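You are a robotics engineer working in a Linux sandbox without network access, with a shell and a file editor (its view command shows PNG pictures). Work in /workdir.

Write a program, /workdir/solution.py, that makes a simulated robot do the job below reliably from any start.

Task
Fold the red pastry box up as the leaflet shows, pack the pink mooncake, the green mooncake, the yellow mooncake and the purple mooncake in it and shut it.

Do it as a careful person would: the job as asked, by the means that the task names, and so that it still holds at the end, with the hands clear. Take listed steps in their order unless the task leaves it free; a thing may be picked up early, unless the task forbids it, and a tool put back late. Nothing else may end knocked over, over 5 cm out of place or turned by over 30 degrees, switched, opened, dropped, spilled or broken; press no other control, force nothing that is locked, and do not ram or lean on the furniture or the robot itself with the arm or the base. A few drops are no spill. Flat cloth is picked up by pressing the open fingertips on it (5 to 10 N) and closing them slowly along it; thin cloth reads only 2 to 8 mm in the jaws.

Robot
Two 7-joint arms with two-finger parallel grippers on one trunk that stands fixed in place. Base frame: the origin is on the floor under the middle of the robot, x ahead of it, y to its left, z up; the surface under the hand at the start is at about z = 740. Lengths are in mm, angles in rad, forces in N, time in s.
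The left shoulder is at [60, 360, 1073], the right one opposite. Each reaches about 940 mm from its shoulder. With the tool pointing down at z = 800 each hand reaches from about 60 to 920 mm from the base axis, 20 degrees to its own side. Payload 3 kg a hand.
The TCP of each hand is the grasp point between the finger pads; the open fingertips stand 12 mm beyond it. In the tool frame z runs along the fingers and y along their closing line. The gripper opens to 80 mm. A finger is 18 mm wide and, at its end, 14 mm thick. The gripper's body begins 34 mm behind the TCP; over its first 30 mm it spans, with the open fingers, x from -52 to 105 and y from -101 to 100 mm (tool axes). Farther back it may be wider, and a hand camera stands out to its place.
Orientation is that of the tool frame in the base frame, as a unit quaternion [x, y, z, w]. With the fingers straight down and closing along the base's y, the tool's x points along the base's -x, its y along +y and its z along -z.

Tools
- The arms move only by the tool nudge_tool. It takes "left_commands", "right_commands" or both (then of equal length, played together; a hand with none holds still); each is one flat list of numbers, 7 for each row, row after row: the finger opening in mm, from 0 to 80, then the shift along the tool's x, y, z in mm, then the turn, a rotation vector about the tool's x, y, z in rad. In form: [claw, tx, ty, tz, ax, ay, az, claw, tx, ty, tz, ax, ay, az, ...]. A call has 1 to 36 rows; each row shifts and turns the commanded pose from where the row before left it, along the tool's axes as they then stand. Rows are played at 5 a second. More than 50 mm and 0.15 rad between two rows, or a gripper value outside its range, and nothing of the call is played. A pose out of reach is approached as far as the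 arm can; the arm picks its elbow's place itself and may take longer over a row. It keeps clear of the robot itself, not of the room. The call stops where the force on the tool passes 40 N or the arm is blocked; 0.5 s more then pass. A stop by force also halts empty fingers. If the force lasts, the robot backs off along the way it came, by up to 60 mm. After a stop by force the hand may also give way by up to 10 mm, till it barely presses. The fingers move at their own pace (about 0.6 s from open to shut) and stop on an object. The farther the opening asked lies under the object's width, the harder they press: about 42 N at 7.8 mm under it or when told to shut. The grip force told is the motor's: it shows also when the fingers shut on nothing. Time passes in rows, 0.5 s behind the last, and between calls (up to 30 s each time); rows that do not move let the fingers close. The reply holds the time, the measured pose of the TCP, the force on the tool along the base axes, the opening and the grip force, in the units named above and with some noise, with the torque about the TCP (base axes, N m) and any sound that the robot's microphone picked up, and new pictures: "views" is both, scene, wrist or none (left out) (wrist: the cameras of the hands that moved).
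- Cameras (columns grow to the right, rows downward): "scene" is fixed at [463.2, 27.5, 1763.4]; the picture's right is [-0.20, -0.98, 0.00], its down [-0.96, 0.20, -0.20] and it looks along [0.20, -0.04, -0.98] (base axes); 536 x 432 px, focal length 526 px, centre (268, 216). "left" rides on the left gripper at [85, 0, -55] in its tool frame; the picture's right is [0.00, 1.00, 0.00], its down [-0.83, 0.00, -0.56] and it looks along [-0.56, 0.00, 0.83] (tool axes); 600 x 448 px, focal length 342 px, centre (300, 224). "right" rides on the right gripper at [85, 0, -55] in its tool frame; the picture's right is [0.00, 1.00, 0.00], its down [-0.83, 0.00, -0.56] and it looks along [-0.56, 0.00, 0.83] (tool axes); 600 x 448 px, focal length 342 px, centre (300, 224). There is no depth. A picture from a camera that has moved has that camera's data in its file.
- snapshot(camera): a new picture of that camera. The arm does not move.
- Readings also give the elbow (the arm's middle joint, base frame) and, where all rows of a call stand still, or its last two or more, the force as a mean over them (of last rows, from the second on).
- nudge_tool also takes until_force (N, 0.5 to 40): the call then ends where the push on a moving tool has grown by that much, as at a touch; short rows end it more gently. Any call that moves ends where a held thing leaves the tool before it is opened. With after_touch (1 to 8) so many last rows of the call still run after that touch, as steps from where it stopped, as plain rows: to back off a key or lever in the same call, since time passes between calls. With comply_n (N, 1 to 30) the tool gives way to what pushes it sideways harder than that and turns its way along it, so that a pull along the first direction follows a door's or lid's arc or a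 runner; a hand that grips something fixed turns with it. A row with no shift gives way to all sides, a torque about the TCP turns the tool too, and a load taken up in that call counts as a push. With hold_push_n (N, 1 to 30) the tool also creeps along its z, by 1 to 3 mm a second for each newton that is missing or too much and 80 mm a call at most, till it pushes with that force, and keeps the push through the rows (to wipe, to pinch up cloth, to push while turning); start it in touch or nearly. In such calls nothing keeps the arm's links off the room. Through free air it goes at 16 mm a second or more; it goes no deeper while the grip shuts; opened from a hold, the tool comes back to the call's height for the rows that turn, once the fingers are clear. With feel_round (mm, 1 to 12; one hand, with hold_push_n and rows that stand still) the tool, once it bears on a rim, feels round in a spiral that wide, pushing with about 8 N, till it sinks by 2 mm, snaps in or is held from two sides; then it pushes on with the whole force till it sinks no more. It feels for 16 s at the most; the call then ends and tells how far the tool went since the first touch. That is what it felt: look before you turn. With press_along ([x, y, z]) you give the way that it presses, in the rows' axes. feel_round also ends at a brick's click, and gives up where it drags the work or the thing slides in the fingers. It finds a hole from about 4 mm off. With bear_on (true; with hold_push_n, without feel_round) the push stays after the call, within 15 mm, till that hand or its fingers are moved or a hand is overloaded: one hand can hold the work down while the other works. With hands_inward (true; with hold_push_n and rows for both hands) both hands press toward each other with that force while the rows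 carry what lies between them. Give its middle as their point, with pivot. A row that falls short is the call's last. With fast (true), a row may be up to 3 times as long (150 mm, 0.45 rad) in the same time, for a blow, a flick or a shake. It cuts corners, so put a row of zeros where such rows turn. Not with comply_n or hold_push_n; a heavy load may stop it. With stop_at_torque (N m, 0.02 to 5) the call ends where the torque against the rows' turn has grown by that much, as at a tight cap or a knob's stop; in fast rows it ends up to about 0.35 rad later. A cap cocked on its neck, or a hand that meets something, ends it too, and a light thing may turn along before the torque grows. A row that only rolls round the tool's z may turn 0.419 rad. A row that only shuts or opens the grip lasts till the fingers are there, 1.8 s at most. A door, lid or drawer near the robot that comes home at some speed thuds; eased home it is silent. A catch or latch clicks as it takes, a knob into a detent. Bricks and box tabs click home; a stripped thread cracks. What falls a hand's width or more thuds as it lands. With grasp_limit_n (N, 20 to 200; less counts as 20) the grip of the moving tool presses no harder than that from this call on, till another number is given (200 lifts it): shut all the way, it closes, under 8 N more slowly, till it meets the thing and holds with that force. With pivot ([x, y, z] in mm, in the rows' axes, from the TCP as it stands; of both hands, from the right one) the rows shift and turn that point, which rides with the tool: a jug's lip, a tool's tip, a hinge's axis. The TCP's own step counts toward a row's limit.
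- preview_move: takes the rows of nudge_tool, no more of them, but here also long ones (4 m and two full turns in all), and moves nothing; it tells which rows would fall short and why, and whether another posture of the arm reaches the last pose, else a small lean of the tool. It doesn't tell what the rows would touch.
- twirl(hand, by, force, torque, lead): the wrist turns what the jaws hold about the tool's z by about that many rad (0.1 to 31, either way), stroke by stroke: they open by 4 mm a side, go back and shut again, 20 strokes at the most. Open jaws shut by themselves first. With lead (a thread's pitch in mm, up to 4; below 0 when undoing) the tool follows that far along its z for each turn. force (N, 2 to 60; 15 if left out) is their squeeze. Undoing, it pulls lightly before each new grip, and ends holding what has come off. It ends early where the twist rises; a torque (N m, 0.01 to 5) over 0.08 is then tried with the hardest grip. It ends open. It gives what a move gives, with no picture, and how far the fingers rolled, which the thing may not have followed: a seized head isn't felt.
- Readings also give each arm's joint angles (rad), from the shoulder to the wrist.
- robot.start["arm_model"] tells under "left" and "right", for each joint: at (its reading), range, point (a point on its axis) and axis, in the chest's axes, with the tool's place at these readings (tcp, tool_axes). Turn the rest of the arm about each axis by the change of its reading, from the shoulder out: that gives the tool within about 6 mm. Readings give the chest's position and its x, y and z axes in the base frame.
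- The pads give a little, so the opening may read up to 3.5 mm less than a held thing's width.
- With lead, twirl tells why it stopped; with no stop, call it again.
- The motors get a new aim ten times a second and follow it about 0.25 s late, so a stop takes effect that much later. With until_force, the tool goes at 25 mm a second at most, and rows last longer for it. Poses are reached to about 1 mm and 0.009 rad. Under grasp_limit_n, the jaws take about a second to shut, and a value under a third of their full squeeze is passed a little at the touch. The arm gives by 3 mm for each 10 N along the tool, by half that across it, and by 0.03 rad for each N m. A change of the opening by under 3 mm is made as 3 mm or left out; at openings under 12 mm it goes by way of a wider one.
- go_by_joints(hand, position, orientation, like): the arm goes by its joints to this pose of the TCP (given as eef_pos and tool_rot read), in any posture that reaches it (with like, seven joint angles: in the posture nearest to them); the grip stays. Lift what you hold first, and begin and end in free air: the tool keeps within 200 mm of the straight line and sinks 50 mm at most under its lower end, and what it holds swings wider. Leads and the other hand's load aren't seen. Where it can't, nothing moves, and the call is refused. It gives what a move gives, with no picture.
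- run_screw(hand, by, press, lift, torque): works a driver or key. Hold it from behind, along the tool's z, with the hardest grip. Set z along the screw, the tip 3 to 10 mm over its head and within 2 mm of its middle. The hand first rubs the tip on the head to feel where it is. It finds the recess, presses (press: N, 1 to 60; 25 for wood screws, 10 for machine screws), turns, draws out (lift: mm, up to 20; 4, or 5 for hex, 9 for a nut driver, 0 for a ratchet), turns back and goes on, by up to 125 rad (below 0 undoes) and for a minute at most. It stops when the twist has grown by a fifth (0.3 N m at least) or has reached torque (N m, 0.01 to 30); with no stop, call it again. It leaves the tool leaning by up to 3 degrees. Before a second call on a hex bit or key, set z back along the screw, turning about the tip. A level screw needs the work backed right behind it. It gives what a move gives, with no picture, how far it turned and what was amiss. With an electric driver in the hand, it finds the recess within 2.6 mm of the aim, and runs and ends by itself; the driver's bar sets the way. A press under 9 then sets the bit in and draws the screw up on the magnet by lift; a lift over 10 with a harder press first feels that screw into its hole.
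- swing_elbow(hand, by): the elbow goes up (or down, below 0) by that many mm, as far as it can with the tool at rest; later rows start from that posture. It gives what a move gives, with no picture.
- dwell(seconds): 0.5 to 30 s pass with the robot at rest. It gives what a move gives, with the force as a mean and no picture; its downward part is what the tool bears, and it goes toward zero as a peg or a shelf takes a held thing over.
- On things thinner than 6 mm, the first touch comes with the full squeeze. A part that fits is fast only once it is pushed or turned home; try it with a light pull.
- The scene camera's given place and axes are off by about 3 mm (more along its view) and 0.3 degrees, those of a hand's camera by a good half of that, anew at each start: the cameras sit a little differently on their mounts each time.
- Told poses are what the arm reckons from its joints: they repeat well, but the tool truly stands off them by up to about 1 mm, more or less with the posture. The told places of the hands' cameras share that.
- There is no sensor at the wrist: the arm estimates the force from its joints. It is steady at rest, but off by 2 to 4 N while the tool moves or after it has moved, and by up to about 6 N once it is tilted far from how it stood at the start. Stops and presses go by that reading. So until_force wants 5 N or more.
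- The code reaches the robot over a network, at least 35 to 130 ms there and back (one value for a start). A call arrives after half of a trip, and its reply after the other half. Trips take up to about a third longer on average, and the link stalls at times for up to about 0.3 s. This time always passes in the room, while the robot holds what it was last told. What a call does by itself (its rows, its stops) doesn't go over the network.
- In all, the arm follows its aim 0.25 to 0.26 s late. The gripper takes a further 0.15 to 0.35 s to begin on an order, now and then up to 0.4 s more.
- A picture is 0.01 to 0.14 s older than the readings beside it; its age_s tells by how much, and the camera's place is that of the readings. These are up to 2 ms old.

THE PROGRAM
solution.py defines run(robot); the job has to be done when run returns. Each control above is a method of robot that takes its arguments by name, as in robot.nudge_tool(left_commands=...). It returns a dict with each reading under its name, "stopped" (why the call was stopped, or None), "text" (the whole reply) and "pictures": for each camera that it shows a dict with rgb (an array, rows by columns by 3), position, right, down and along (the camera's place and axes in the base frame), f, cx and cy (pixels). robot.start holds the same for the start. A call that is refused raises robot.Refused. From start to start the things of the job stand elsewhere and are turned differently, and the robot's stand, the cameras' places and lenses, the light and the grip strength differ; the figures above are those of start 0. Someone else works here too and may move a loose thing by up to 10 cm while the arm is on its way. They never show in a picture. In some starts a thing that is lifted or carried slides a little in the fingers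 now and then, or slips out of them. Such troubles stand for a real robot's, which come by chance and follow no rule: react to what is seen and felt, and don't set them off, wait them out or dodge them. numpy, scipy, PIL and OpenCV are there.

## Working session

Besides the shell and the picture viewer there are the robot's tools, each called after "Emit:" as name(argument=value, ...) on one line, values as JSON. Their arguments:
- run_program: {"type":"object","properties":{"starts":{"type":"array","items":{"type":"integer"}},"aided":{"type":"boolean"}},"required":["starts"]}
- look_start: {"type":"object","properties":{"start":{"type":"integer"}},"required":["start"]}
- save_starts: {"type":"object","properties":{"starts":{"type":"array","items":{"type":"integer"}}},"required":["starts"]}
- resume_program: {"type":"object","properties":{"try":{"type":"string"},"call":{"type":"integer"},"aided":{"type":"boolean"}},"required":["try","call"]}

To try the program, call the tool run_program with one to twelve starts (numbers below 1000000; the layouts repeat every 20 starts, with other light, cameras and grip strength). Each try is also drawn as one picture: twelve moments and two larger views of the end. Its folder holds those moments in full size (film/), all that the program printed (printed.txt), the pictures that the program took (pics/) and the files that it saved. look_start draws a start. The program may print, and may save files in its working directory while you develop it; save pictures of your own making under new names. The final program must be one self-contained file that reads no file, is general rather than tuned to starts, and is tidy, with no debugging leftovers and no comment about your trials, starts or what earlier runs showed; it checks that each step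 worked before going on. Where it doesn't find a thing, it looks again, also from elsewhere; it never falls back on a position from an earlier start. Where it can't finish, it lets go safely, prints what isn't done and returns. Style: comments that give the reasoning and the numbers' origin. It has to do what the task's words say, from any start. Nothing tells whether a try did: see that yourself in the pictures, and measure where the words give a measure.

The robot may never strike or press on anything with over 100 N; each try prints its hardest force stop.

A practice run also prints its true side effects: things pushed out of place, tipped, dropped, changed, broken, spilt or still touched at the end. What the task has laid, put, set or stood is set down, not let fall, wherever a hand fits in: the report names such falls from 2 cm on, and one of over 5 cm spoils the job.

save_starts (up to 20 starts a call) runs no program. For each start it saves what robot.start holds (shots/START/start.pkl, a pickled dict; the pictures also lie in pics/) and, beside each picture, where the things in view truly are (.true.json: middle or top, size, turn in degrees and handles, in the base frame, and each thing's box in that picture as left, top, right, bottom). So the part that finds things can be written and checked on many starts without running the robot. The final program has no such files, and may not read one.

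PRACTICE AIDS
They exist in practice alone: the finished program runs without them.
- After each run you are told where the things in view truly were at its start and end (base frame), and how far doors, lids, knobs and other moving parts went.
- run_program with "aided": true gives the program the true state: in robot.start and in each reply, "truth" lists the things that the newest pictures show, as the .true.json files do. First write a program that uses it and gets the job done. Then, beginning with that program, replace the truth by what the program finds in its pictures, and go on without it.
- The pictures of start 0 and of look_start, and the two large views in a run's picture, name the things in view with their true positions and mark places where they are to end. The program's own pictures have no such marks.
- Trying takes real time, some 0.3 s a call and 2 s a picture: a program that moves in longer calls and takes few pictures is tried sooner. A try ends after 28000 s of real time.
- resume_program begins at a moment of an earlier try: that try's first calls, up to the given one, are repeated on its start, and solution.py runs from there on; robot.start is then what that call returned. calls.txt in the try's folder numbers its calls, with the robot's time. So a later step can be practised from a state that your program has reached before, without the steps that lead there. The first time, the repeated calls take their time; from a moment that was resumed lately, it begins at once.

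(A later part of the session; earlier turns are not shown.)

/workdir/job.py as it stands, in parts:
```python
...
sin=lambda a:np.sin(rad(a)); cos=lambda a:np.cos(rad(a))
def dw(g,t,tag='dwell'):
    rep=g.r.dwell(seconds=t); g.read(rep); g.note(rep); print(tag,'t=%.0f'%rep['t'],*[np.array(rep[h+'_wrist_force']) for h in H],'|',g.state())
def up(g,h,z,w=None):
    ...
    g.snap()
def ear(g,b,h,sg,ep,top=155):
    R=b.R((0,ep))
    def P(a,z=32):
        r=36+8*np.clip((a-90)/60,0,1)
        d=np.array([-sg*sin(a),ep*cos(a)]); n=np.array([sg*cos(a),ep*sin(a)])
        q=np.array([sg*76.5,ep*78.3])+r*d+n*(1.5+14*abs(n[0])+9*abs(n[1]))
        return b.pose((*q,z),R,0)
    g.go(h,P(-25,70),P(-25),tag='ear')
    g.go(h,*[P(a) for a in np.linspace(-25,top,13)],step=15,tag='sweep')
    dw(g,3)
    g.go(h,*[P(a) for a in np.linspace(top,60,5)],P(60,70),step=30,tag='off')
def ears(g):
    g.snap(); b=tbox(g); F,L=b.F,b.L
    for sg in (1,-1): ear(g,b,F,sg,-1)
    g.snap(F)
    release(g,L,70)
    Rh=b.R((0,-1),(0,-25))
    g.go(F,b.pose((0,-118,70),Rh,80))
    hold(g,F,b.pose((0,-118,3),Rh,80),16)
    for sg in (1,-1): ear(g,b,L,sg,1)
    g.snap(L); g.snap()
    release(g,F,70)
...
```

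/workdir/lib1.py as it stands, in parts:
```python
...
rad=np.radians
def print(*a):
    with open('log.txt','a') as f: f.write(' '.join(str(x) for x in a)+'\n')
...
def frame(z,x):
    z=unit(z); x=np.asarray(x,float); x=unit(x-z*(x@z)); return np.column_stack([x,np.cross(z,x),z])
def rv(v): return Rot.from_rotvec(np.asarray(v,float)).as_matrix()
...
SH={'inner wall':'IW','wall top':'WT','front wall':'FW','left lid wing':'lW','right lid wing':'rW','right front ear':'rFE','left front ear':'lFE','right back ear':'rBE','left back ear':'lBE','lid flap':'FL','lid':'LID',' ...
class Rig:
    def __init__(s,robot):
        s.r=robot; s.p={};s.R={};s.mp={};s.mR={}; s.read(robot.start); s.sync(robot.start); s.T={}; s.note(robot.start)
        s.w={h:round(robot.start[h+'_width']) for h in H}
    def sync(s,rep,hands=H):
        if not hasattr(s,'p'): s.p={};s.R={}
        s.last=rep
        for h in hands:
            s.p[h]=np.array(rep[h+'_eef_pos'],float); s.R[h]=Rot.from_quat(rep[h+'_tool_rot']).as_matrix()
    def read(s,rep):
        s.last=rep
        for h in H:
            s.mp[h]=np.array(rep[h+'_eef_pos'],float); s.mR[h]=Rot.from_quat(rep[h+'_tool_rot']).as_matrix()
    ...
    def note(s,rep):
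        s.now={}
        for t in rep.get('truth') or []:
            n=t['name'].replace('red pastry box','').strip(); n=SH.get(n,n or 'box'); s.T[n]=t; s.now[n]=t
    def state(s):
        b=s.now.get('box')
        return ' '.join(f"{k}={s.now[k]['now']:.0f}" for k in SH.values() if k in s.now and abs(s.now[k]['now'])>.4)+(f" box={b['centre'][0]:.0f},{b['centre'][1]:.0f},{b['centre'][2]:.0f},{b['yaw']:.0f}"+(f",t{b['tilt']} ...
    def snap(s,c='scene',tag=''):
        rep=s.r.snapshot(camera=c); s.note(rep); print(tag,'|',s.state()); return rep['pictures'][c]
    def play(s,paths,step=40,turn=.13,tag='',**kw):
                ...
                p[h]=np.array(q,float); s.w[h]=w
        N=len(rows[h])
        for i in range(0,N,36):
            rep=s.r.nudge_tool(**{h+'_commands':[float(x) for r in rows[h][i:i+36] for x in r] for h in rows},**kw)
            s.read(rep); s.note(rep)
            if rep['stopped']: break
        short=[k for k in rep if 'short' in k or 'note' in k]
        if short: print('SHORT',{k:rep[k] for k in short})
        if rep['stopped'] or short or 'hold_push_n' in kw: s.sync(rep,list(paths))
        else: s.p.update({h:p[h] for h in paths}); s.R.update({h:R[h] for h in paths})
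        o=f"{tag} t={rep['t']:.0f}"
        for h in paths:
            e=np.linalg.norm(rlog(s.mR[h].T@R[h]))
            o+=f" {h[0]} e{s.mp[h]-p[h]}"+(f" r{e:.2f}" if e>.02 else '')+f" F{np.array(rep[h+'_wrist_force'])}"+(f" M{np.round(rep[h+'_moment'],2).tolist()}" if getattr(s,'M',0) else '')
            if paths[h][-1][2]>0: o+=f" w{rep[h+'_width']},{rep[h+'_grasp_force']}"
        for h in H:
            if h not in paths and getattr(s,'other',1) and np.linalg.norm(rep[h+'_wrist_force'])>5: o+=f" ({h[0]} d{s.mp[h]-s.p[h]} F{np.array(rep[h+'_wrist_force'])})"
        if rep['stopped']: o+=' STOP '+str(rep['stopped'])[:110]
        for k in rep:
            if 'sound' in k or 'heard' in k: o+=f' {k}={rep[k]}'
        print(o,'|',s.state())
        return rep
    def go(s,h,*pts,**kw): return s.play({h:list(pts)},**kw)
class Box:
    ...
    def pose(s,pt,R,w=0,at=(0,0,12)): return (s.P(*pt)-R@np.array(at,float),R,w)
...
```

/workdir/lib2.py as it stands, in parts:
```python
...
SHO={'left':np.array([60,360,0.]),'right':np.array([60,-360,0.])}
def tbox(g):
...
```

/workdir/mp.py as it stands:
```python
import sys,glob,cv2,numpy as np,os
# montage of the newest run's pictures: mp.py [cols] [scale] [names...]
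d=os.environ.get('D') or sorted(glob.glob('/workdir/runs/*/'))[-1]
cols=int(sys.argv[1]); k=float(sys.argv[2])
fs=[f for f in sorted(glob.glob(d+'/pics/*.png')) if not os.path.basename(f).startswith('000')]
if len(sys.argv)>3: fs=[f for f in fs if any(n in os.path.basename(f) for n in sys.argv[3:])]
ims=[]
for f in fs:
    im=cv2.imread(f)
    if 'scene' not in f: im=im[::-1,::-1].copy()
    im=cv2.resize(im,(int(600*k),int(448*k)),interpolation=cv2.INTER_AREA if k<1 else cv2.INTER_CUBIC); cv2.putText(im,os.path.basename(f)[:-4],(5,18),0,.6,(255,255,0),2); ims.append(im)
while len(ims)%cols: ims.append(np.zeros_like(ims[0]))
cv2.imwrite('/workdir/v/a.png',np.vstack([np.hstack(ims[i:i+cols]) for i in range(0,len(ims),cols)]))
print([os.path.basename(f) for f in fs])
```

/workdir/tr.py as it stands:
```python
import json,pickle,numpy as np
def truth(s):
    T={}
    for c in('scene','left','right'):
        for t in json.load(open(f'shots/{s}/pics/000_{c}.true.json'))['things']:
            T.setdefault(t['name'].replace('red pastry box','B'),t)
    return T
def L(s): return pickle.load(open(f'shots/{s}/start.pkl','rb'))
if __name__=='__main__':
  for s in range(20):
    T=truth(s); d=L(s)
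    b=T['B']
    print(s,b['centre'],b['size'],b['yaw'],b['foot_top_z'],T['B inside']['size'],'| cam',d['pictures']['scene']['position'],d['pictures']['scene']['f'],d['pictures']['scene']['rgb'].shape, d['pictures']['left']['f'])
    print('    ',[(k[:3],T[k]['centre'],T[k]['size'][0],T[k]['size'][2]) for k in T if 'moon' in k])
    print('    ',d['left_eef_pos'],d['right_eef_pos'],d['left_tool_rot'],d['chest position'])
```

```bash
cd /workdir && ./lg
```

```text
/workdir/runs/014_start3/
above t=3 r e[ 0.6 -0.4  0.1] F[ 1.6 -1.4  2.2] w79.9,0.1 l e[ 0.1 -0.1 -1.2] F[ 0.5  1.2 -0.3] |  box=587,116,750,180
over t=5 r e[ 0.2 -0.2  0.6] F[ 1.8 -1.5  0.5] w79.9,0.1 |  box=587,116,750,180
hold t=6 r e[ 3.1  1.6 14.6] F[ 0.2  0.5 30.2] w79.9,0.1 |  box=587,116,750,180
hold t=7 r e[ 4.5  1.4 13.7] F[ 3.   1.4 29.6] w79.9,0.1 |  box=587,116,750,180
above t=8 l e[-0.8  0.2 -0.8] F[0.2 1.4 0.2] (r d[ 4.5  1.3 13.7] F[ 2.9  1.2 29.7]) |  box=587,116,750,180
over t=9 l e[-0.3  0.3 -0.3] F[ 0.3  0.7 -0.9] (r d[ 4.5  1.3 13.7] F[ 4.7  0.1 29.9]) |  box=587,116,750,180
edge t=11 l e[-6.3  0.4  0.6] F[-14.9   2.9   6.2] (r d[ 4.5  1.2 13.7] F[ 6.   0.  28.4]) |  box=587,116,750,180
prise t=16 l e[-1.9  0.7  0.1] F[-5.8  3.4  2.1] (r d[ 5.5  0.  13.6] F[ 6.3 -1.  28.2]) | lBE=1 rS=59 box=591,115,750,179
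overfold t=19 l e[-0.8 -1.   4. ] F[-6.4  0.3 10.4] (r d[ 5.5 -0.1 13.6] F[ 6.4 -0.8 28. ]) | rFE=-3 rBE=-3 lBE=1 rS=139 box=591,115,750,179
dwell t=23 [-3.4 -0.8  7.3] [ 6.1 -0.9 28.2] | rFE=-10 rBE=-10 lBE=1 rS=141 box=591,114,750,179
off t=25 l e[-0.8  0.6 -1. ] F[ 0.5  1.2 -2. ] (r d[ 5.4 -0.1 13.6] F[ 6.  -1.3 27.8]) | rFE=-0 rBE=-0 lBE=1 rS=80 box=590,114,750,179
 | rFE=-0 rBE=-0 lBE=1 rS=80 box=590,114,750,179
drag t=27 r e[ 8.9 -1.7 13.6] F[13.8 -1.6 28.9] w78.3,0.0 | rFE=-0 rBE=-0 lBE=1 rS=80 box=551,113,750,178
rehold t=28 r e[ 1.9 -1.1 13.2] F[-2.4 -4.4 31.4] w78.3,0.1 | rFE=-0 rBE=-0 lBE=1 rS=80 box=550,113,750,178
 | rFE=-0 rBE=-0 lBE=1 rS=80 box=550,113,750,178
above t=30 l e[-0.1 -0.2 -0.3] F[ 0.4  0.2 -1.1] (r d[ 1.9 -1.  13.2] F[-2.2 -4.4 31.3]) | rBE=-0 lBE=1 box=550,113,750,178
over t=31 l e[-0.7 -0.5 -0.3] F[-0.4  0.   0.6] (r d[ 2.  -1.  13.2] F[-1.4 -3.7 30.5]) | rBE=-0 lBE=1 box=550,113,750,178
edge t=33 l e[2.9 1.2 0.8] F[11.2  0.5 -0.7] (r d[ 1.6 -0.6 13.2] F[-6.6 -5.9 33.7]) | rBE=-0 lBE=1 lS=1 box=549,113,750,179
prise t=38 l e[0.8 0.8 0.9] F[ 5.8  2.9 -1.5] (r d[ 1.   0.1 13.3] F[-6.2 -4.3 33.3]) | rBE=-0 lBE=1 BW=2 lS=61 box=547,114,753,179,t2
overfold t=41 l e[ 1.7 -0.2  5.2] F[3.1 1.1 8. ] (r d[ 1.1  0.1 13.3] F[-5.2 -4.2 32.5]) | rBE=-0 lBE=-2 rS=80 lS=138 box=547,114,750,179
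dwell t=45 [1.9 1.3 6.7] [-4.9 -4.  32.6] | rBE=-0 lBE=-8 rS=80 lS=140 box=547,114,750,179
off t=48 l e[-1.   0.3  0. ] F[-0.5  1.3 -1.4] (r d[ 1.3  0.2 13.3] F[-4.9 -3.9 32.8]) | lFE=-1 rBE=-0 lBE=-1 lS=80 box=547,114,750,179
 | lFE=-1 rBE=-0 lBE=-1 lS=80 box=548,114,750,179
 | lFE=-1 rBE=-0 lBE=-1 lS=80 box=548,114,750,179
ear t=49 l e[0.  0.2 0. ] F[ 0.6  0.7 -1.5] (r d[ 1.4  0.2 13.3] F[-4.3 -3.6 32.3]) | lFE=-1 rBE=-0 lBE=-1 lS=80 box=548,114,750,179
sweep t=52 l e[ 2.2 53.1  5.2] F[ 0.2  0.1 -1.3] STOP stopped in row 11 (left hand): the force on the tool passed its limit at 48 N (the readings are from after the | IW=1 WT=0 FW=-2 lFE=24 lBE=-1 BW=1 box=518,84,751,-174,t1
dwell t=56 [ 1.5  0.8 -1.4] [ 1.8 -2.1  4.7] | IW=1 WT=0 FW=-2 lFE=20 lBE=-1 BW=1 box=518,84,751,-174,t1
off t=58 l e[-0.1 -0.2  0.8] F[ 1.3  1.5 -1.6] | IW=1 WT=1 FW=-1 lFE=41 lBE=-1 box=522,72,751,-176
ear t=60 l e[-0.2  0.2  0.2] F[-1.   0.8  0.4] | IW=1 WT=1 FW=-2 rFE=-0 lBE=-1 box=522,72,751,-176
sweep t=63 l e[ 0.7 -0.1  0. ] F[ 0.   1.6 -1.6] | IW=1 WT=1 FW=-2 rFE=-0 lFE=41 lBE=-1 BW=0 box=522,72,751,-176
dwell t=66 [ 0.   1.6 -1.5] [ 1.  -1.6  4.6] | IW=1 WT=1 FW=-2 rFE=-0 lFE=41 lBE=-1 BW=0 box=522,72,751,-176
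off t=68 l e[-0.6  0.6  0.1] F[ 0.6 -0.1 -1.2] | IW=1 WT=1 FW=-2 rFE=-0 lFE=41 lBE=-1 BW=0 box=522,72,751,-176
 | IW=1 WT=1 FW=-2 rFE=-0 lFE=41 lBE=-1 BW=0 box=522,72,751,-176
release t=70 r e[ 1.8 -5.2 12.4] r0.02 F[1.5 0.3 0.1] w79.9,0.0 | IW=1 WT=1 FW=-2 rFE=-0 lFE=41 lBE=-1 BW=0 box=522,72,751,-176
 t=72 l e[ 0.1 -0.   0.4] F[-1.  -0.1 -0.7] w79.9,0.0 | IW=1 WT=1 FW=-2 rFE=-0 lFE=41 lBE=-1 BW=0 box=522,72,751,-176
over t=74 l e[-0.4  0.3  0.9] F[-0.3  0.2  0.5] w79.9,0.0 | IW=1 WT=1 FW=-2 rFE=-0 lFE=41 lBE=-1 BW=0 box=522,72,751,-176
hold t=75 l e[2.1 0.1 8.8] r0.02 F[-2.1 -2.3 22.4] w79.9,0.1 | IW=1 WT=1 FW=-2 rFE=-0 lFE=41 lBE=-1 BW=0 box=522,72,751,-176
hold t=76 l e[2.6 1.  6.6] F[ 1.2  0.4 15. ] w79.7,0.0 | IW=1 WT=1 FW=-2 rFE=-0 lFE=41 lBE=-1 BW=0 box=522,72,751,-176
ear t=77 r e[ 0.6 -2.5 13.2] F[0.7 1.1 2. ] (l d[2.6 1.  6.7] F[ 1.1 -0.2 15.3]) | IW=1 WT=1 FW=-2 rFE=-0 lFE=41 lBE=-1 BW=0 lS=80 box=522,72,751,-176
sweep t=80 r e[-0.5 -4.8 12.2] r0.02 F[1.7 0.6 1.5] (l d[0.2 2.9 6.4] F[-2.5  3.8 15.1]) | IW=1 WT=1 FW=-4 rFE=-0 lFE=41 lBE=1 BW=1 rS=79 lS=95 box=501,74,752,177,t1
dwell t=84 [-2.7  4.3 15. ] [ 1.7 -0.2  0.4] | IW=1 WT=1 FW=-4 rFE=-0 lFE=41 lBE=1 BW=1 rS=79 lS=95 box=501,74,752,177,t1
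off t=86 r e[ 0.2 -4.6 12.8] r0.02 F[0.3 0.4 1.1] (l d[0.4 1.7 6.3] F[-1.2  2.3 13.4]) | IW=2 WT=2 FW=-4 rFE=-0 lFE=41 lBE=1 BW=1 lS=80 box=497,73,752,176,t1
ear t=88 r e[ 0.1 -7.  12.8] F[-1.1 -1.5  1.3] (l d[0.4 1.7 6.4] F[-2.5  1.7 15.7]) | IW=2 WT=2 FW=-4 rFE=-0 lFE=41 lBE=1 BW=1 rS=79 lS=80 box=497,73,752,176,t1
sweep t=91 r e[-0.4 -6.8 12. ] F[-0.4  0.8  1.4] (l d[0.5 1.7 6.4] F[-1.5  1.1 14.5]) | IW=2 WT=2 FW=-4 rFE=-0 lFE=41 lBE=1 BW=1 rS=79 lS=80 box=497,73,752,176,t1
dwell t=94 [-1.7  1.6 15.1] [-0.5  0.9  1.5] | IW=2 WT=2 FW=-4 rFE=-0 lFE=41 lBE=1 BW=1 rS=79 lS=80 box=497,73,752,176,t1
off t=96 r e[ 0.5 -6.2 13.1] r0.02 F[ 2.  -1.4  0.3] (l d[0.5 1.6 6.4] F[-1.7  1.8 14.9]) | IW=2 WT=2 FW=-4 rFE=-0 lFE=41 lBE=1 BW=1 rS=79 lS=80 box=497,73,752,176,t1
 | IW=2 WT=2 FW=-4 rFE=-0 lFE=41 lBE=1 BW=1 rS=79 lS=80 box=497,73,752,176,t1
 | IW=2 WT=2 FW=-4 rFE=-0 lFE=41 lBE=1 BW=1 rS=79 lS=80 box=497,73,752,176,t1
release t=98 l e[ 0.2 -0.3  1. ] F[ 1.1  0.5 -2. ] w79.9,0.1 | IW=2 WT=2 FW=-4 rFE=-0 lFE=41 lBE=1 BW=1 rS=79 lS=80 box=497,73,752,176,t1
 | IW=2 WT=2 FW=-4 rFE=-0 lFE=41 lBE=1 BW=1 rS=79 lS=80 box=497,73,752,176,t1
above t=102 r e[ 3.1 -6.4 13.5] r0.02 F[ 2.  -1.5  0.6] w79.9,0.0 l e[0.1 0.3 0.3] F[-0.3  0.1 -0.5] | IW=2 WT=2 FW=-4 rFE=-0 lFE=41 lBE=1 BW=1 box=497,73,752,176,t1
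over t=103 r e[ 2.1 -7.  13.7] r0.02 F[ 0.8 -0.9  2.2] w79.9,0.1 | IW=2 WT=2 FW=-4 lFE=41 lBE=1 BW=1 box=497,73,752,176,t1
hold t=105 r e[ 3.5 -6.6 15.1] r0.02 F[ 0.  -2.   4.6] w79.9,0.1 | IW=2 WT=2 FW=-4 lFE=41 lBE=1 BW=1 box=497,73,752,176,t1
hold t=105 r e[ 3.5 -7.4 23.7] r0.02 F[-5.2 -2.7 28.7] w79.9,0.2 | IW=2 WT=2 FW=-4 lFE=41 lBE=1 BW=1 box=497,73,752,176,t1
over t=106 l e[0.1 0.1 1.1] F[0.4 1.3 0.3] (r d[ 3.5 -7.4 23.7] F[-5.4 -2.8 29. ]) | IW=2 WT=2 FW=-4 lFE=41 lBE=1 BW=1 box=498,73,752,176,t1
edge t=109 l e[0.4 5.5 1.2] F[ 2.4 13.8 -1.1] (r d[ 3.9 -7.9 23.7] F[-3.9 -3.6 28.2]) | IW=2 WT=2 FW=-5 rFE=-0 lFE=41 lBE=1 BW=1 box=498,72,753,176,t1
 | IW=2 WT=2 FW=-6 lFE=41 lBE=1 LID=1 BW=1 box=498,72,753,176,t2
prise t=113 l e[-0.2  1.3  0.7] F[ 1.6  3.6 -1.4] (r d[ 3.9 -8.1 23.4] F[-2.7 -4.8 28.7]) | IW=-13 WT=-14 FW=-28 lFE=41 lBE=1 LID=20 BW=2 box=497,63,799,176,t22
 | IW=-13 WT=-14 FW=-28 lFE=41 lBE=1 LID=20 BW=2 box=497,63,799,176,t22
raise t=115 l e[0.3 2.4 3.6] r0.03 F[-0.6 10.6  4.4] (r d[ 4.1 -8.2 23.4] F[-2.1 -4.5 27.2]) | IW=7 WT=8 FW=-80 lBE=1 LID=38 BW=2 box=496,41,837,176,t41
 | IW=7 WT=8 FW=-80 lBE=1 LID=38 BW=2 box=496,41,837,176,t41
open t=116 l e[0.2 1.2 1.3] F[-0.5  4.1  0.7] w40.0,0.0 (r d[ 4.2 -8.2 23.4] F[-2.2 -4.8 28.2]) | IW=1 WT=1 FW=-92 lBE=1 LID=44 BW=2 box=496,32,846,176,t46
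 | IW=1 WT=1 FW=-92 lBE=1 LID=44 BW=2 box=496,32,846,176,t46
over t=118 l e[0.3 0.9 1.8] F[0.9 4.5 2.2] w40.0,0.1 (r d[ 4.2 -8.2 23.4] F[-2.  -4.3 28. ]) | IW=1 WT=1 FW=-139 lBE=1 LID=51 BW=2 box=495,21,856,176,t52
 | IW=1 WT=1 FW=-139 lBE=1 LID=51 BW=2 box=495,20,856,176,t52
flat t=120 l e[ 6.2 10.8 10.5] r0.12 F[ 0.5  1.9 -1.7] w40.0,0.0 STOP stopped in row 5 (left hand): the force on the tool passed its limit at 42 N (the readings are from after the  | IW=1 WT=1 FW=-138 lW=-1 rW=-1 rBE=-1 lBE=1 FL=1 LID=52 BW=1 lS=77 box=498,7,8
 | IW=1 WT=1 FW=-136 lW=-1 rW=-1 rBE=-1 lBE=1 FL=1 LID=52 BW=1 lS=77 box=498,6,858,175,t53
down t=122 l e[0.6 3.1 1.7] F[0.6 7.5 3.7] w40.0,0.1 (r d[  6. -14.  24.] F[-0.9 -4.4  2.7]) | IW=1 WT=-1 FW=-140 rW=-1 rBE=-1 lBE=1 FL=1 LID=54 BW=-2 lS=76 box=497,-9,858,176,t52
 | IW=1 WT=-1 FW=-140 rW=-1 rBE=-1 lBE=1 FL=1 LID=54 BW=-2 lS=76 box=497,-9,858,176,t52
down t=123 l e[0.4 2.8 2. ] F[1.3 6.5 3. ] w40.0,0.1 (r d[  6.2 -14.2  24.1] F[-1.2 -5.2  2.8]) | IW=1 WT=-1 FW=-140 rW=-1 rBE=-1 lBE=1 FL=1 LID=54 BW=-1 box=497,-9,858,176,t52
 | IW=1 WT=-1 FW=-140 rW=-1 rBE=-1 lBE=1 FL=1 LID=54 BW=-1 box=497,-9,858,176,t52
close t=125 l e[0.4 3.  1.5] F[1.7 5.8 2.1] w24.0,0.0 (r d[  6.2 -14.3  24. ] F[-0.5 -5.   2.8]) | IW=1 WT=-1 FW=-140 rW=-1 rBE=-1 lBE=1 FL=1 LID=53 BW=-1 box=497,-9,858,176,t52
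 | IW=1 WT=-1 FW=-140 rW=-1 rBE=-1 lBE=1 FL=1 LID=53 BW=-1 box=497,-9,858,176,t52
close t=126 l e[-0.3  1.9  0.4] F[0.6 0.6 0.3] w4.1,0.1 (r d[  6.1 -13.9  24. ] F[-0.2 -4.   3.3]) | IW=1 WT=-1 FW=-139 rW=-1 rBE=-1 lBE=1 FL=1 LID=50 BW=1 lS=75 box=497,-6,855,176,t52
 | IW=1 WT=-1 FW=-139 rW=-1 rBE=-1 lBE=1 FL=1 LID=50 BW=1 lS=75 box=497,-6,855,176,t52
open t=128 l e[-0.5  0.8  0.2] r0.02 F[ 0.   1.2 -2.7] w24.0,0.1 | WT=-1 FW=-124 rW=-1 rBE=-1 lBE=1 FL=1 LID=52 BW=1 lS=75 box=496,-10,858,176,t54
 | WT=-1 FW=-124 rW=-1 rBE=-1 lBE=1 FL=1 LID=52 BW=1 lS=75 box=496,-10,858,176,t54
 | WT=-1 FW=-124 rW=-1 rBE=-1 lBE=1 FL=1 LID=53 BW=1 box=496,-10,858,176,t54
```

```bash
cd /workdir && sed -n 22,30p runs/014_start3/calls.txt
python3 - <<'E'
import re
s=open('lib1.py').read()
s=s.replace("""        if rep['stopped'] or short or 'hold_push_n' in kw: s.sync(rep,list(paths))""","""        if rep['stopped']: s.sync(rep)
        elif short or 'hold_push_n' in kw: s.sync(rep,list(paths))""")
s=s.replace("getattr(s,'other',1)","getattr(s,'other',0)")
s=s.replace("""        print(o,'|',s.state())
        return rep""","""        if tag or rep['stopped']: print(o,'|',s.state())
        if rep['stopped'] and 'until_force' not in kw and not getattr(s,'goon',0): s.snap('scene'); [s.snap(h) for h in paths]; raise SystemExit
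        return rep""")
s=s.replace("""    def state(s):
        b=s.now.get('box')
        return ' '.join(f"{k}={s.now[k]['now']:.0f}" for k in SH.values() if k in s.now and abs(s.now[k]['now'])>.4)+(f" box={b['centre'][0]:.0f},{b['centre'][1]:.0f},{b['centre'][2]:.0f},{b['yaw']:.0f}"+(f",t{b['tilt']}" if b['tilt'] else '') if b else '')""",
"""    def state(s,full=False):
        b=s.now.get('box'); o=[]; old=s.__dict__.setdefault('old',{})
        for k in SH.values():
            if k in s.now and (abs(s.now[k]['now']-old.get(k,0))>1.4 or full and abs(s.now[k]['now'])>1): old[k]=s.now[k]['now']; o.append(f"{k}={old[k]:.0f}")
        if b:
            q=np.array([*b['centre'],b['yaw'],b['tilt']])
            if full or abs(q-old.get('box',0)).max()>1: old['box']=q; o.append('box=%.0f,%.0f,%.0f,%.0f,t%.0f'%tuple(q))
        return ' '.join(o)""")
s=s.replace("s.note(rep); print(tag,'|',s.state()); return rep['pictures'][c]","s.note(rep); o=s.state(bool(tag)); o and print('   ',tag,c,'|',o); return rep['pictures'][c]")
s=s.replace("""o+=f" {h[0]} e{s.mp[h]-p[h]}"+(f" r{e:.2f}" if e>.02 else '')+f" F{np.array(rep[h+'_wrist_force'])}\"""","""o+=f" {h[0]} e{ii(s.mp[h]-p[h])}"+(f" r{e:.2f}" if e>.02 else '')+f" F{ii(rep[h+'_wrist_force'])}\"""")
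s=s.replace("class Rig:","def ii(x): return ','.join('%.0f'%(round(a)+0) for a in x)\nclass Rig:")
s=s.replace("if paths[h][-1][2]>0:","if 0<paths[h][-1][2]<80:")
open('lib1.py','w').write(s)
s=open('job.py').read()
s=s.replace("*[np.array(rep[h+'_wrist_force']) for h in H]","*[ii(rep[h+'_wrist_force']) for h in H]")
open('job.py','w').write(s)
E
cat > solution.py <<'E'
import sys
sys.path.insert(0,'/workdir')
from job import *
def run(robot):
    g=Rig(robot); g.snap('scene','s'); b=tbox(g); h=b.F; g.w[h]=0
    sg,ep=1,-1
    R=b.R((0,ep))
    def P(a,z=32):
        r=36+8*np.clip((a-90)/60,0,1)
        d=np.array([-sg*sin(a),ep*cos(a)]); n=np.array([sg*cos(a),ep*sin(a)])
        q=np.array([sg*76.5,ep*78.3])+r*d+n*(1.5+14*abs(n[0])+9*abs(n[1]))
        return b.pose((*q,z),R,0)
    g.go(h,P(-25,70),P(-25),tag='ear'); g.snap(h,'x')
    for a in range(-10,126,15):
        g.go(h,P(a),P(a),tag=f'a{a}',step=8); g.snap(h)
E
```

```text
22 47.5 s nudge_tool
23 47.5 s snapshot
24 47.6 s snapshot
25 49.3 s nudge_tool
26 52.0 s nudge_tool
27 55.5 s dwell
28 57.7 s nudge_tool
29 59.6 s nudge_tool
30 62.7 s nudge_tool
```

Emit:
resume_program(try="014_start3", call=24, aided=true)

```text
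start 3: the program ran to its end; ended at 61 s after 22 calls; force stops 1, the hardest at 43 N; side effects: pastry box lid is still touched; pastry box left front ear is still touched; picture: runs/015_start3/film.png
truly, at the start (base frame, mm): red pastry box middle [587.0, 116.0, 750.0], turned 180.0 degrees; pink mooncake middle [513.0, 362.0, 760.0], turned 149.0 degrees; red pastry box inside top [587.0, 114.0, 752.0], turned 180.0 degrees; green mooncake middle [546.0, -371.0, 757.0], turned -61.0 degrees; yellow mooncake middle [737.0, 293.0, 760.0], turned -5.0 degrees; purple mooncake middle [748.0, -278.0, 759.0], turned -95.0 degrees; red pastry box lid flap middle [585.0, -194.0, 750.0], turned to 0.0 degrees (shut 90.0, open 0.0); red pastry box right lid wing middle [493.0, -98.0, 750.0], turned to 0.0 degrees (shut 90.0, open 0.0); red pastry box lid middle [585.0, -95.0, 750.0], turned to 0.0 degrees (shut 90.0, open 0.0); red pastry box left lid wing middle [678.0, -99.0, 750.0], turned to 0.0 degrees (shut 90.0, open 0.0); red pastry box right back ear middle [483.0, 9.0, 750.0], turned to 0.0 degrees (shut 90.0, open 0.0); red pastry box back wall middle [586.0, 8.0, 750.0], turned to -0.0 degrees (shut 90.0, open 0.0); red pastry box right front ear middle [484.0, 224.0, 750.0], turned to -0.0 degrees (shut 90.0, open 0.0); maple pastry board middle [586.0, 22.0, 744.0], turned -90.0 degrees; red pastry box inner wall middle [588.0, 283.0, 750.0], turned to 0.0 degrees (shut 90.0, open 0.0); red pastry box wall top middle [588.0, 254.0, 750.0], turned to 0.0 degrees (shut 90.0, open 0.0)
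truly, at the end (base frame, mm): red pastry box middle [522.0, 87.0, 752.0], turned -175.0 degrees; pink mooncake middle [513.0, 361.0, 760.0], turned 149.0 degrees; red pastry box inside top [522.0, 85.0, 754.0], turned -175.0 degrees; green mooncake middle [546.0, -372.0, 757.0], turned -61.0 degrees; yellow mooncake middle [737.0, 293.0, 760.0], turned -5.0 degrees; purple mooncake middle [749.0, -278.0, 759.0], turned -95.0 degrees; red pastry box left front ear middle [580.0, 197.0, 782.0], turned to 24.2 degrees (shut 90.0, open 0.0); red pastry box back wall middle [531.0, -21.0, 751.0], turned to 1.1 degrees (shut 90.0, open 0.0); red pastry box lid middle [541.0, -123.0, 750.0], turned to 0.0 degrees (shut 90.0, open 0.0); red pastry box left back ear middle [611.0, -13.0, 776.0], turned to -1.4 degrees (shut 90.0, open 0.0); maple pastry board middle [586.0, 22.0, 744.0], turned -90.0 degrees; red pastry box right back ear middle [450.0, -28.0, 776.0], turned to -0.5 degrees (shut 90.0, open 0.0); red pastry box front wall middle [512.0, 195.0, 753.0], turned to -3.3 degrees (shut 90.0, open 0.0); red pastry box wall top middle [509.0, 225.0, 751.0], turned to 0.4 degrees (shut 90.0, open 0.0); red pastry box left lid wing middle [633.0, -118.0, 751.0], turned to 0.2 degrees (shut 90.0, open 0.0); red pastry box inner wall middle [507.0, 254.0, 751.0], turned to 0.9 degrees (shut 90.0, open 0.0)
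truly, parts that move: red pastry box lid flap turns from 90 (shut) to 0 (open) degrees: 0 at the start, 0 to 0.1 on the way, 0.1 at the end; red pastry box right lid wing turns from 90 (shut) to 0 (open) degrees: 0 at the start, 0 to 0.2 on the way, 0.2 at the end; red pastry box lid turns from 90 (shut) to 0 (open) degrees: 0 at the start, 0 to 2.3 on the way, 0 at the end; red pastry box left lid wing turns from 90 (shut) to 0 (open) degrees: 0 at the start, 0 to 0.2 on the way, 0.2 at the end; red pastry box right back ear turns from 90 (shut) to 0 (open) degrees: 0 at the start, -10.5 to 0 on the way, -0.5 at the end; red pastry box back wall turns from 90 (shut) to 0 (open) degrees: -0 at the start, -0 to 2.1 on the way, 1.1 at the end; red pastry box right front ear turns from 90 (shut) to 0 (open) degrees: -0 at the start, -10.2 to -0 on the way, -0.5 at the end; red pastry box inner wall turns from 90 (shut) to 0 (open) degrees: 0 at the start, 0 to 5.3 on the way, 0.9 at the end
```

```bash
cd /workdir && ./lg; python3 mp.py 4 .6 left
```

```text
/workdir/runs/015_start3/
    s scene | lS=80 box=548,114,750,179,t0
ear t=49 l e-1,0,0 F0,1,0 | 
    x left | lS=80 box=548,114,750,179,t0
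a-10 t=51 l e0,0,1 F2,1,1 | lFE=3
a5 t=52 l e0,0,1 F2,1,-1 | lFE=7
a20 t=53 l e0,0,0 F2,-1,-1 | lFE=13
a35 t=55 l e1,-1,1 F5,1,0 | WT=2 FW=-4 lFE=18 box=548,114,752,179,t1
a50 t=56 l e2,2,1 F7,4,0 | IW=4 WT=4 FW=-11 lFE=20 BW=2 box=547,114,756,179,t3
a65 t=57 l e4,6,3 F10,12,1 | FW=-14 lFE=28 LID=2 box=544,113,757,180,t3
     left | WT=5
a80 t=58 l e5,10,5 F9,23,8 | IW=5 WT=9 FW=-18 lFE=41 box=543,112,758,-180,t4
a95 t=60 l e6,14,8 F11,30,12 | WT=10 FW=-20 lFE=50 lBE=-2 box=541,109,759,-179,t4
a110 t=60 l e10,19,7 F1,-1,-1 STOP stopped in row 2 (left hand): the force on the tool passed its limit at 43 N (the readings are from after the  | IW=1 WT=0 FW=-3 lFE=28 LID=0 box=522,86,752,-175,t1
     left | lFE=24
['034_left.png', '036_left.png', '038_left.png', '041_left.png', '043_left.png', '045_left.png', '047_left.png', '049_left.png', '052_left.png', '055_left.png']
```

View /workdir/v/a.png

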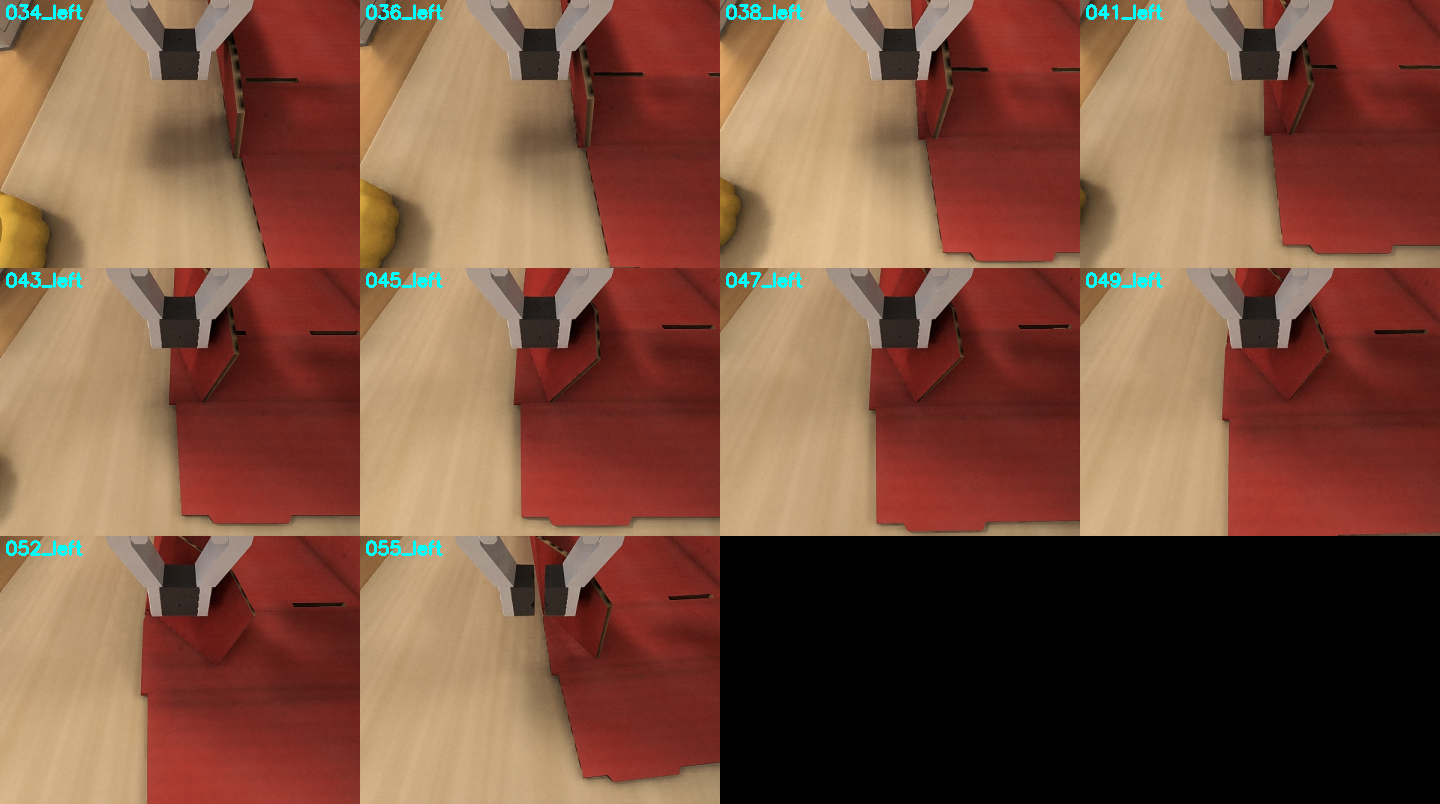

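```bash
cd /workdir && python3 -c "
from tr import *
d=L(3)
for h in ('left','right'):
    m=d['arm_model'][h]
    print(h,type(m),m if not isinstance(m,dict) else {k:v for k,v in m.items() if k!='joints'})
    if isinstance(m,dict) and 'joints' in m:
        for j in m['joints']: print('  ',j)
print([k for k in d])
"
```

```text
left <class 'dict'> {'at': [0.05149, -0.40369, 0.05882, 2.4494, 0.02566, 1.09554, 0.09338], 'range': [[-2.86234, 2.86234], [-1.72788, 1.72788], [-2.86234, 2.86234], [0.10472, 3.03687], [-2.86234, 2.86234], [-0.57596, 3.12414], [-3.64774, 2.07694]], 'point': [[60.0, 360.0, 0.0], [60.0, 360.0, 0.0], [-64.0, 366.4, 290.6], [11.4, 357.7, 322.9], [388.7, 320.0, 220.6], [388.7, 320.0, 220.6], [476.3, 311.8, 113.6]], 'axis': [[0.0, 0.0, -1.0], [0.0515, 0.9987, 0.0], [0.3924, -0.0202, -0.9196], [0.1054, 0.9942, 0.0231], [-0.8853, 0.0832, 0.4575], [0.0937, 0.9956, 0.0002], [-0.0001, -0.0002, 1.0]], 'slides': [False, False, False, False, False, False, False], 'tcp': [476.3, 311.8, 13.6], 'tool_axes': [[-1.0, 0.0005, -0.0001], [0.0005, 1.0, 0.0002], [0.0001, 0.0002, -1.0]]}
right <class 'dict'> {'at': [0.29706, -0.10838, 0.09529, 2.30139, 0.01204, 0.94806, 0.38275], 'range': [[-2.86234, 2.86234], [-1.72788, 1.72788], [-2.86234, 2.86234], [0.10472, 3.03687], [-2.86234, 2.86234], [-0.57596, 3.12414], [-3.64774, 2.07694]], 'point': [[60.0, -360.0, 0.0], [60.0, -360.0, 0.0], [27.3, -370.0, 314.1], [103.1, -338.6, 323.0], [436.5, -202.5, 166.1], [436.5, -202.5, 166.1], [518.0, -169.5, 59.1]], 'axis': [[0.0, 0.0, 1.0], [-0.2928, 0.9562, 0.0], [-0.1034, -0.0316, 0.9941], [-0.382, 0.9241, -0.0103], [0.753, 0.3048, -0.5832], [-0.3755, 0.9268, -0.0006], [0.0003, -0.0005, -1.0]], 'slides': [False, False, False, False, False, False, False], 'tcp': [518.1, -169.6, -40.9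], 'tool_axes': [[-1.0, -0.0023, -0.0003], [-0.0023, 1.0, -0.0005], [0.0003, -0.0005, -1.0]]}
['stopped', 'text', 't', 'left_eef_pos', 'left_tool_rot', 'left_wrist_force', 'left_moment', 'left_width', 'left_grasp_force', 'left_joint angles', 'left_elbow', 'right_eef_pos', 'right_tool_rot', 'right_wrist_force', 'right_moment', 'right_width', 'right_grasp_force', 'right_joint angles', 'right_elbow', 'chest position', 'chest axes', 'pictures', 'arm_model']
```

```bash
cd /workdir && python3 - <<'E'
s=open('job.py').read()
a=s.index('def ear('); b=s.index('def ears(')
s=s[:a]+'''def twist(h,p,R):
    """the wrist's turn from the middle of its range, degrees"""
    d=p-SHO[h]; x=R[:,0]-R[:,2]*(R[2,0]/(R[2,2]-1))+Z*(R[2,0]/(R[2,2]-1))
    return (np.degrees(np.arctan2(-x[1],-x[0])-np.arctan2(d[1],d[0]))+(45 if h=='left' else -45)+180)%360-180
def way(g,h,pose):
    """poses that lead there by the way round that the wrist allows"""
    p,R,w=pose; d=twist(h,p,R)-twist(h,g.p[h],g.R[h])
    if abs(d)<120: return [pose]
    return [(g.p[h]+(p-g.p[h])*k/3,rv(Z*rad(d*k/3))@g.R[h],w) for k in (1,2)]+[pose]
def ear(g,b,h,sg,ep,top=148,beta=82):
    eh=b.d(sg*cos(beta),0,sin(beta)); nw=b.d(-sg*sin(beta),0,cos(beta))
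    def P(a,w,z=30,f=1):
        d=ep*b.v*cos(a)+nw*sin(a); R=frame(-eh,f*d)
        return (b.P(sg*76.5,ep*78.3,1.5)+(z+12)*eh+43*d,R,w)
    f=min((1,-1),key=lambda f:abs(twist(h,*P(top/2,0,f=f)[:2])))
    print('twist',[round(twist(h,*P(a,0,f=f)[:2])) for a in (0,top)])
    g.go(h,*way(g,h,P(0,36,70,f)),P(0,36,f=f),tag='ear')
    g.go(h,P(0,4,f=f),tag='pinch')
    for a0 in (0,top/2):
        g.go(h,*[P(a,4,f=f) for a in np.linspace(a0,a0+top/2,11)[1:]],step=15,tag='sweep'); g.snap(h)
    dw(g,3)
    g.go(h,*[P(a,4,f=f) for a in np.linspace(top,88,9)[1:]],tag='back')
    g.go(h,P(88,24,f=f))
    g.go(h,P(88,24,70,f),tag='off'); g.snap(h)
'''+s[b:]
open('job.py','w').write(s)
E
cat > solution.py <<'E'
import sys
sys.path.insert(0,'/workdir')
from job import *
def run(robot):
    g=Rig(robot); g.snap('scene','s'); b=tbox(g); h=b.F; g.w[h]=0
    ears(g)
    g.snap('scene','end')
E
sed -i 's/    g.go(h,(g.mp\[h\]+Z\*2,g.R\[h\],g.w\[h\]),(g.mp\[h\]+Z\*up,g.R\[h\],g.w\[h\]),step=15,tag=.release.)/&/' lib2.py; grep -n "def release" -A2 lib2.py
```

```text
24:def release(g,h,up=60):
25-    g.go(h,(g.mp[h]+Z*2,g.R[h],g.w[h]),(g.mp[h]+Z*up,g.R[h],g.w[h]),step=15,tag='release')
26-def pusher(b,h0,inw,cam,w=0):
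```

```bash
cd /workdir && python3 - <<'E'
s=open('lib2.py').read()
s=s.replace("step=15,tag='release')\n","step=15,tag='release')\n    if np.linalg.norm(g.mp[h]-g.p[h])>2: g.sync(g.last,[h])\n")
open('lib2.py','w').write(s)
E
```

```text
(no output)
```

Emit:
resume_program(try="014_start3", call=24, aided=true)

```text
start 3: the program ran to its end; ended at 138 s after 56 calls; force stops 0; side effects: none; picture: runs/016_start3/film.png
truly, at the start (base frame, mm): red pastry box middle [587.0, 116.0, 750.0], turned 180.0 degrees; pink mooncake middle [513.0, 362.0, 760.0], turned 149.0 degrees; red pastry box inside top [587.0, 114.0, 752.0], turned 180.0 degrees; green mooncake middle [546.0, -371.0, 757.0], turned -61.0 degrees; yellow mooncake middle [737.0, 293.0, 760.0], turned -5.0 degrees; purple mooncake middle [748.0, -278.0, 759.0], turned -95.0 degrees; red pastry box lid flap middle [585.0, -194.0, 750.0], turned to 0.0 degrees (shut 90.0, open 0.0); red pastry box right lid wing middle [493.0, -98.0, 750.0], turned to 0.0 degrees (shut 90.0, open 0.0); red pastry box lid middle [585.0, -95.0, 750.0], turned to 0.0 degrees (shut 90.0, open 0.0); red pastry box left lid wing middle [678.0, -99.0, 750.0], turned to 0.0 degrees (shut 90.0, open 0.0); red pastry box right back ear middle [483.0, 9.0, 750.0], turned to 0.0 degrees (shut 90.0, open 0.0); red pastry box back wall middle [586.0, 8.0, 750.0], turned to -0.0 degrees (shut 90.0, open 0.0); red pastry box right front ear middle [484.0, 224.0, 750.0], turned to -0.0 degrees (shut 90.0, open 0.0); maple pastry board middle [586.0, 22.0, 744.0], turned -90.0 degrees; red pastry box inner wall middle [588.0, 283.0, 750.0], turned to 0.0 degrees (shut 90.0, open 0.0); red pastry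 box wall top middle [588.0, 254.0, 750.0], turned to 0.0 degrees (shut 90.0, open 0.0)
truly, at the end (base frame, mm): red pastry box middle [550.0, 114.0, 751.0], turned 179.0 degrees; pink mooncake middle [514.0, 362.0, 760.0], turned 149.0 degrees; red pastry box inside top [550.0, 112.0, 752.0], turned 179.0 degrees; green mooncake middle [546.0, -372.0, 757.0], turned -61.0 degrees; yellow mooncake middle [737.0, 293.0, 760.0], turned -5.0 degrees; purple mooncake middle [750.0, -278.0, 759.0], turned -96.0 degrees; red pastry box right back ear middle [495.0, 33.0, 782.0], turned to 83.5 degrees (shut 90.0, open 0.0); red pastry box right front ear middle [498.0, 196.0, 782.0], turned to 83.9 degrees (shut 90.0, open 0.0); red pastry box front wall middle [552.0, 222.0, 750.0], turned to -0.0 degrees (shut 90.0, open 0.0); red pastry box left front ear middle [606.0, 194.0, 783.0], turned to 82.7 degrees (shut 90.0, open 0.0); red pastry box wall top middle [553.0, 252.0, 751.0], turned to 0.8 degrees (shut 90.0, open 0.0); red pastry box inner wall middle [554.0, 281.0, 751.0], turned to -0.0 degrees (shut 90.0, open 0.0); red pastry box back wall middle [548.0, 5.0, 751.0], turned to -0.0 degrees (shut 90.0, open 0.0); red pastry box right side middle [468.0, 115.0, 777.0], turned to 78.2 degrees (shut 90.0, open 0.0); red pastry box left back ear middle [603.0, 30.0, 783.0], turned to 81.4 degrees (shut 90.0, open 0.0); maple pastry board middle [586.0, 22.0, 744.0], turned -90.0 degrees
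truly, parts that move: red pastry box lid flap turns from 90 (shut) to 0 (open) degrees: 0 at the start, 0 to 0.1 on the way, 0.1 at the end; red pastry box right lid wing turns from 90 (shut) to 0 (open) degrees: 0 at the start, 0 to 0.2 on the way, 0.2 at the end; red pastry box lid turns from 90 (shut) to 0 (open) degrees: 0 at the start, 0 to 0.1 on the way, 0 at the end; red pastry box left lid wing turns from 90 (shut) to 0 (open) degrees: 0 at the start, 0 to 0.1 on the way, 0.1 at the end; red pastry box right back ear turns from 90 (shut) to 0 (open) degrees: 0 at the start, -0.5 to 146.2 on the way, 83.5 at the end; red pastry box back wall turns from 90 (shut) to 0 (open) degrees: -0 at the start, -0.3 to 0.1 on the way, -0 at the end; red pastry box right front ear turns from 90 (shut) to 0 (open) degrees: -0 at the start, -0.5 to 147.5 on the way, 83.9 at the end; red pastry box inner wall turns from 90 (shut) to 0 (open) degrees: 0 at the start, 0 to 0 on the way, -0 at the end
```

```bash
cd /workdir && ./lg; python3 mp.py 4 .6 left right
```

```text
/workdir/runs/016_start3/
    s scene | rS=80 lS=80 box=548,114,750,179,t0
twist [-34, 122]
ear t=50 l e0,0,0 F1,0,-1 w35.9,0.1 | 
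pinch t=51 l e0,-1,0 F0,0,-1 w4.3,0.2 | lFE=2
sweep t=54 l e1,-1,0 F2,2,-2 w4.3,0.4 | lFE=74 lS=81
sweep t=57 l e0,-1,0 F0,0,-2 w4.6,1.5 | lFE=145 lS=78
dwell t=60 0,0,-2 -3,-3,32 | 
back t=64 l e1,-1,0 F1,-1,-2 w4.1,0.2 | lFE=88
off t=66 l e1,0,0 F1,0,-2 w24.0,0.0 | lFE=83
twist [151, 11]
ear t=70 l e1,0,0 F0,0,0 w35.9,0.1 | 
pinch t=71 l e1,-1,0 F0,0,0 w4.1,0.2 | 
sweep t=74 l e1,-1,-1 F-1,2,-1 w4.3,0.2 | rFE=74 rS=82
sweep t=76 l e0,-1,0 F1,1,-2 w4.3,0.7 | rFE=147 rS=78
dwell t=80 1,1,-2 -2,-3,32 | box=550,114,750,179,t0
back t=84 l e0,0,0 F1,-1,-2 w4.1,0.1 | rFE=88
off t=86 l e0,0,0 F0,0,-1 w24.0,0.0 | rFE=84
release t=88 r e-1,-1,-14 F2,-2,1 w79.9,0.0 | 
over t=93 l e1,-1,0 F1,0,-1 | 
hold t=94 l e2,-1,10 F1,-2,24 | 
hold t=95 l e2,0,7 F-1,0,16 | 
twist [12, -142]
ear t=96 r e-1,1,0 F0,0,2 w35.9,0.0 | 
pinch t=98 r e-1,1,1 F0,0,2 w4.3,0.6 | lBE=3 lS=81
sweep t=100 r e0,1,0 F0,-2,1 w4.3,0.2 | lBE=74 lS=83
sweep t=103 r e0,1,1 F-2,2,2 w5.1,1.7 | lBE=144 lS=77
dwell t=106 0,0,16 -2,2,2 | 
back t=110 r e0,1,1 F1,0,1 w4.1,0.4 | lBE=87
off t=112 r e0,0,0 F1,0,0 w24.0,0.1 | lBE=81
twist [3, 147]
ear t=115 r e0,0,1 F0,-1,2 w36.2,0.1 | 
pinch t=121 r e0,0,1 F0,0,1 w4.3,1.0 | 
sweep t=124 r e0,0,1 F2,-3,1 w4.3,0.4 | rS=82
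     right | rBE=72
sweep t=127 r e-1,0,0 F1,0,2 w4.6,1.5 | rBE=146 rS=78
dwell t=130 1,0,16 1,0,2 | 
back t=134 r e-1,0,1 F1,2,2 w3.8,0.0 | rBE=86
off t=136 r e0,-1,0 F3,0,0 w23.8,0.1 | rBE=84
release t=138 l e1,0,1 F-1,0,-1 | 
    end scene | rFE=84 lFE=83 rBE=84 lBE=81 rS=78 box=550,114,751,179,t0
['039_left.png', '041_left.png', '048_left.png', '053_left.png', '056_left.png', '062_left.png', '063_left.png', '074_right.png', '077_right.png', '083_right.png', '088_right.png', '090_right.png', '096_right.png', '097_right.png']
```

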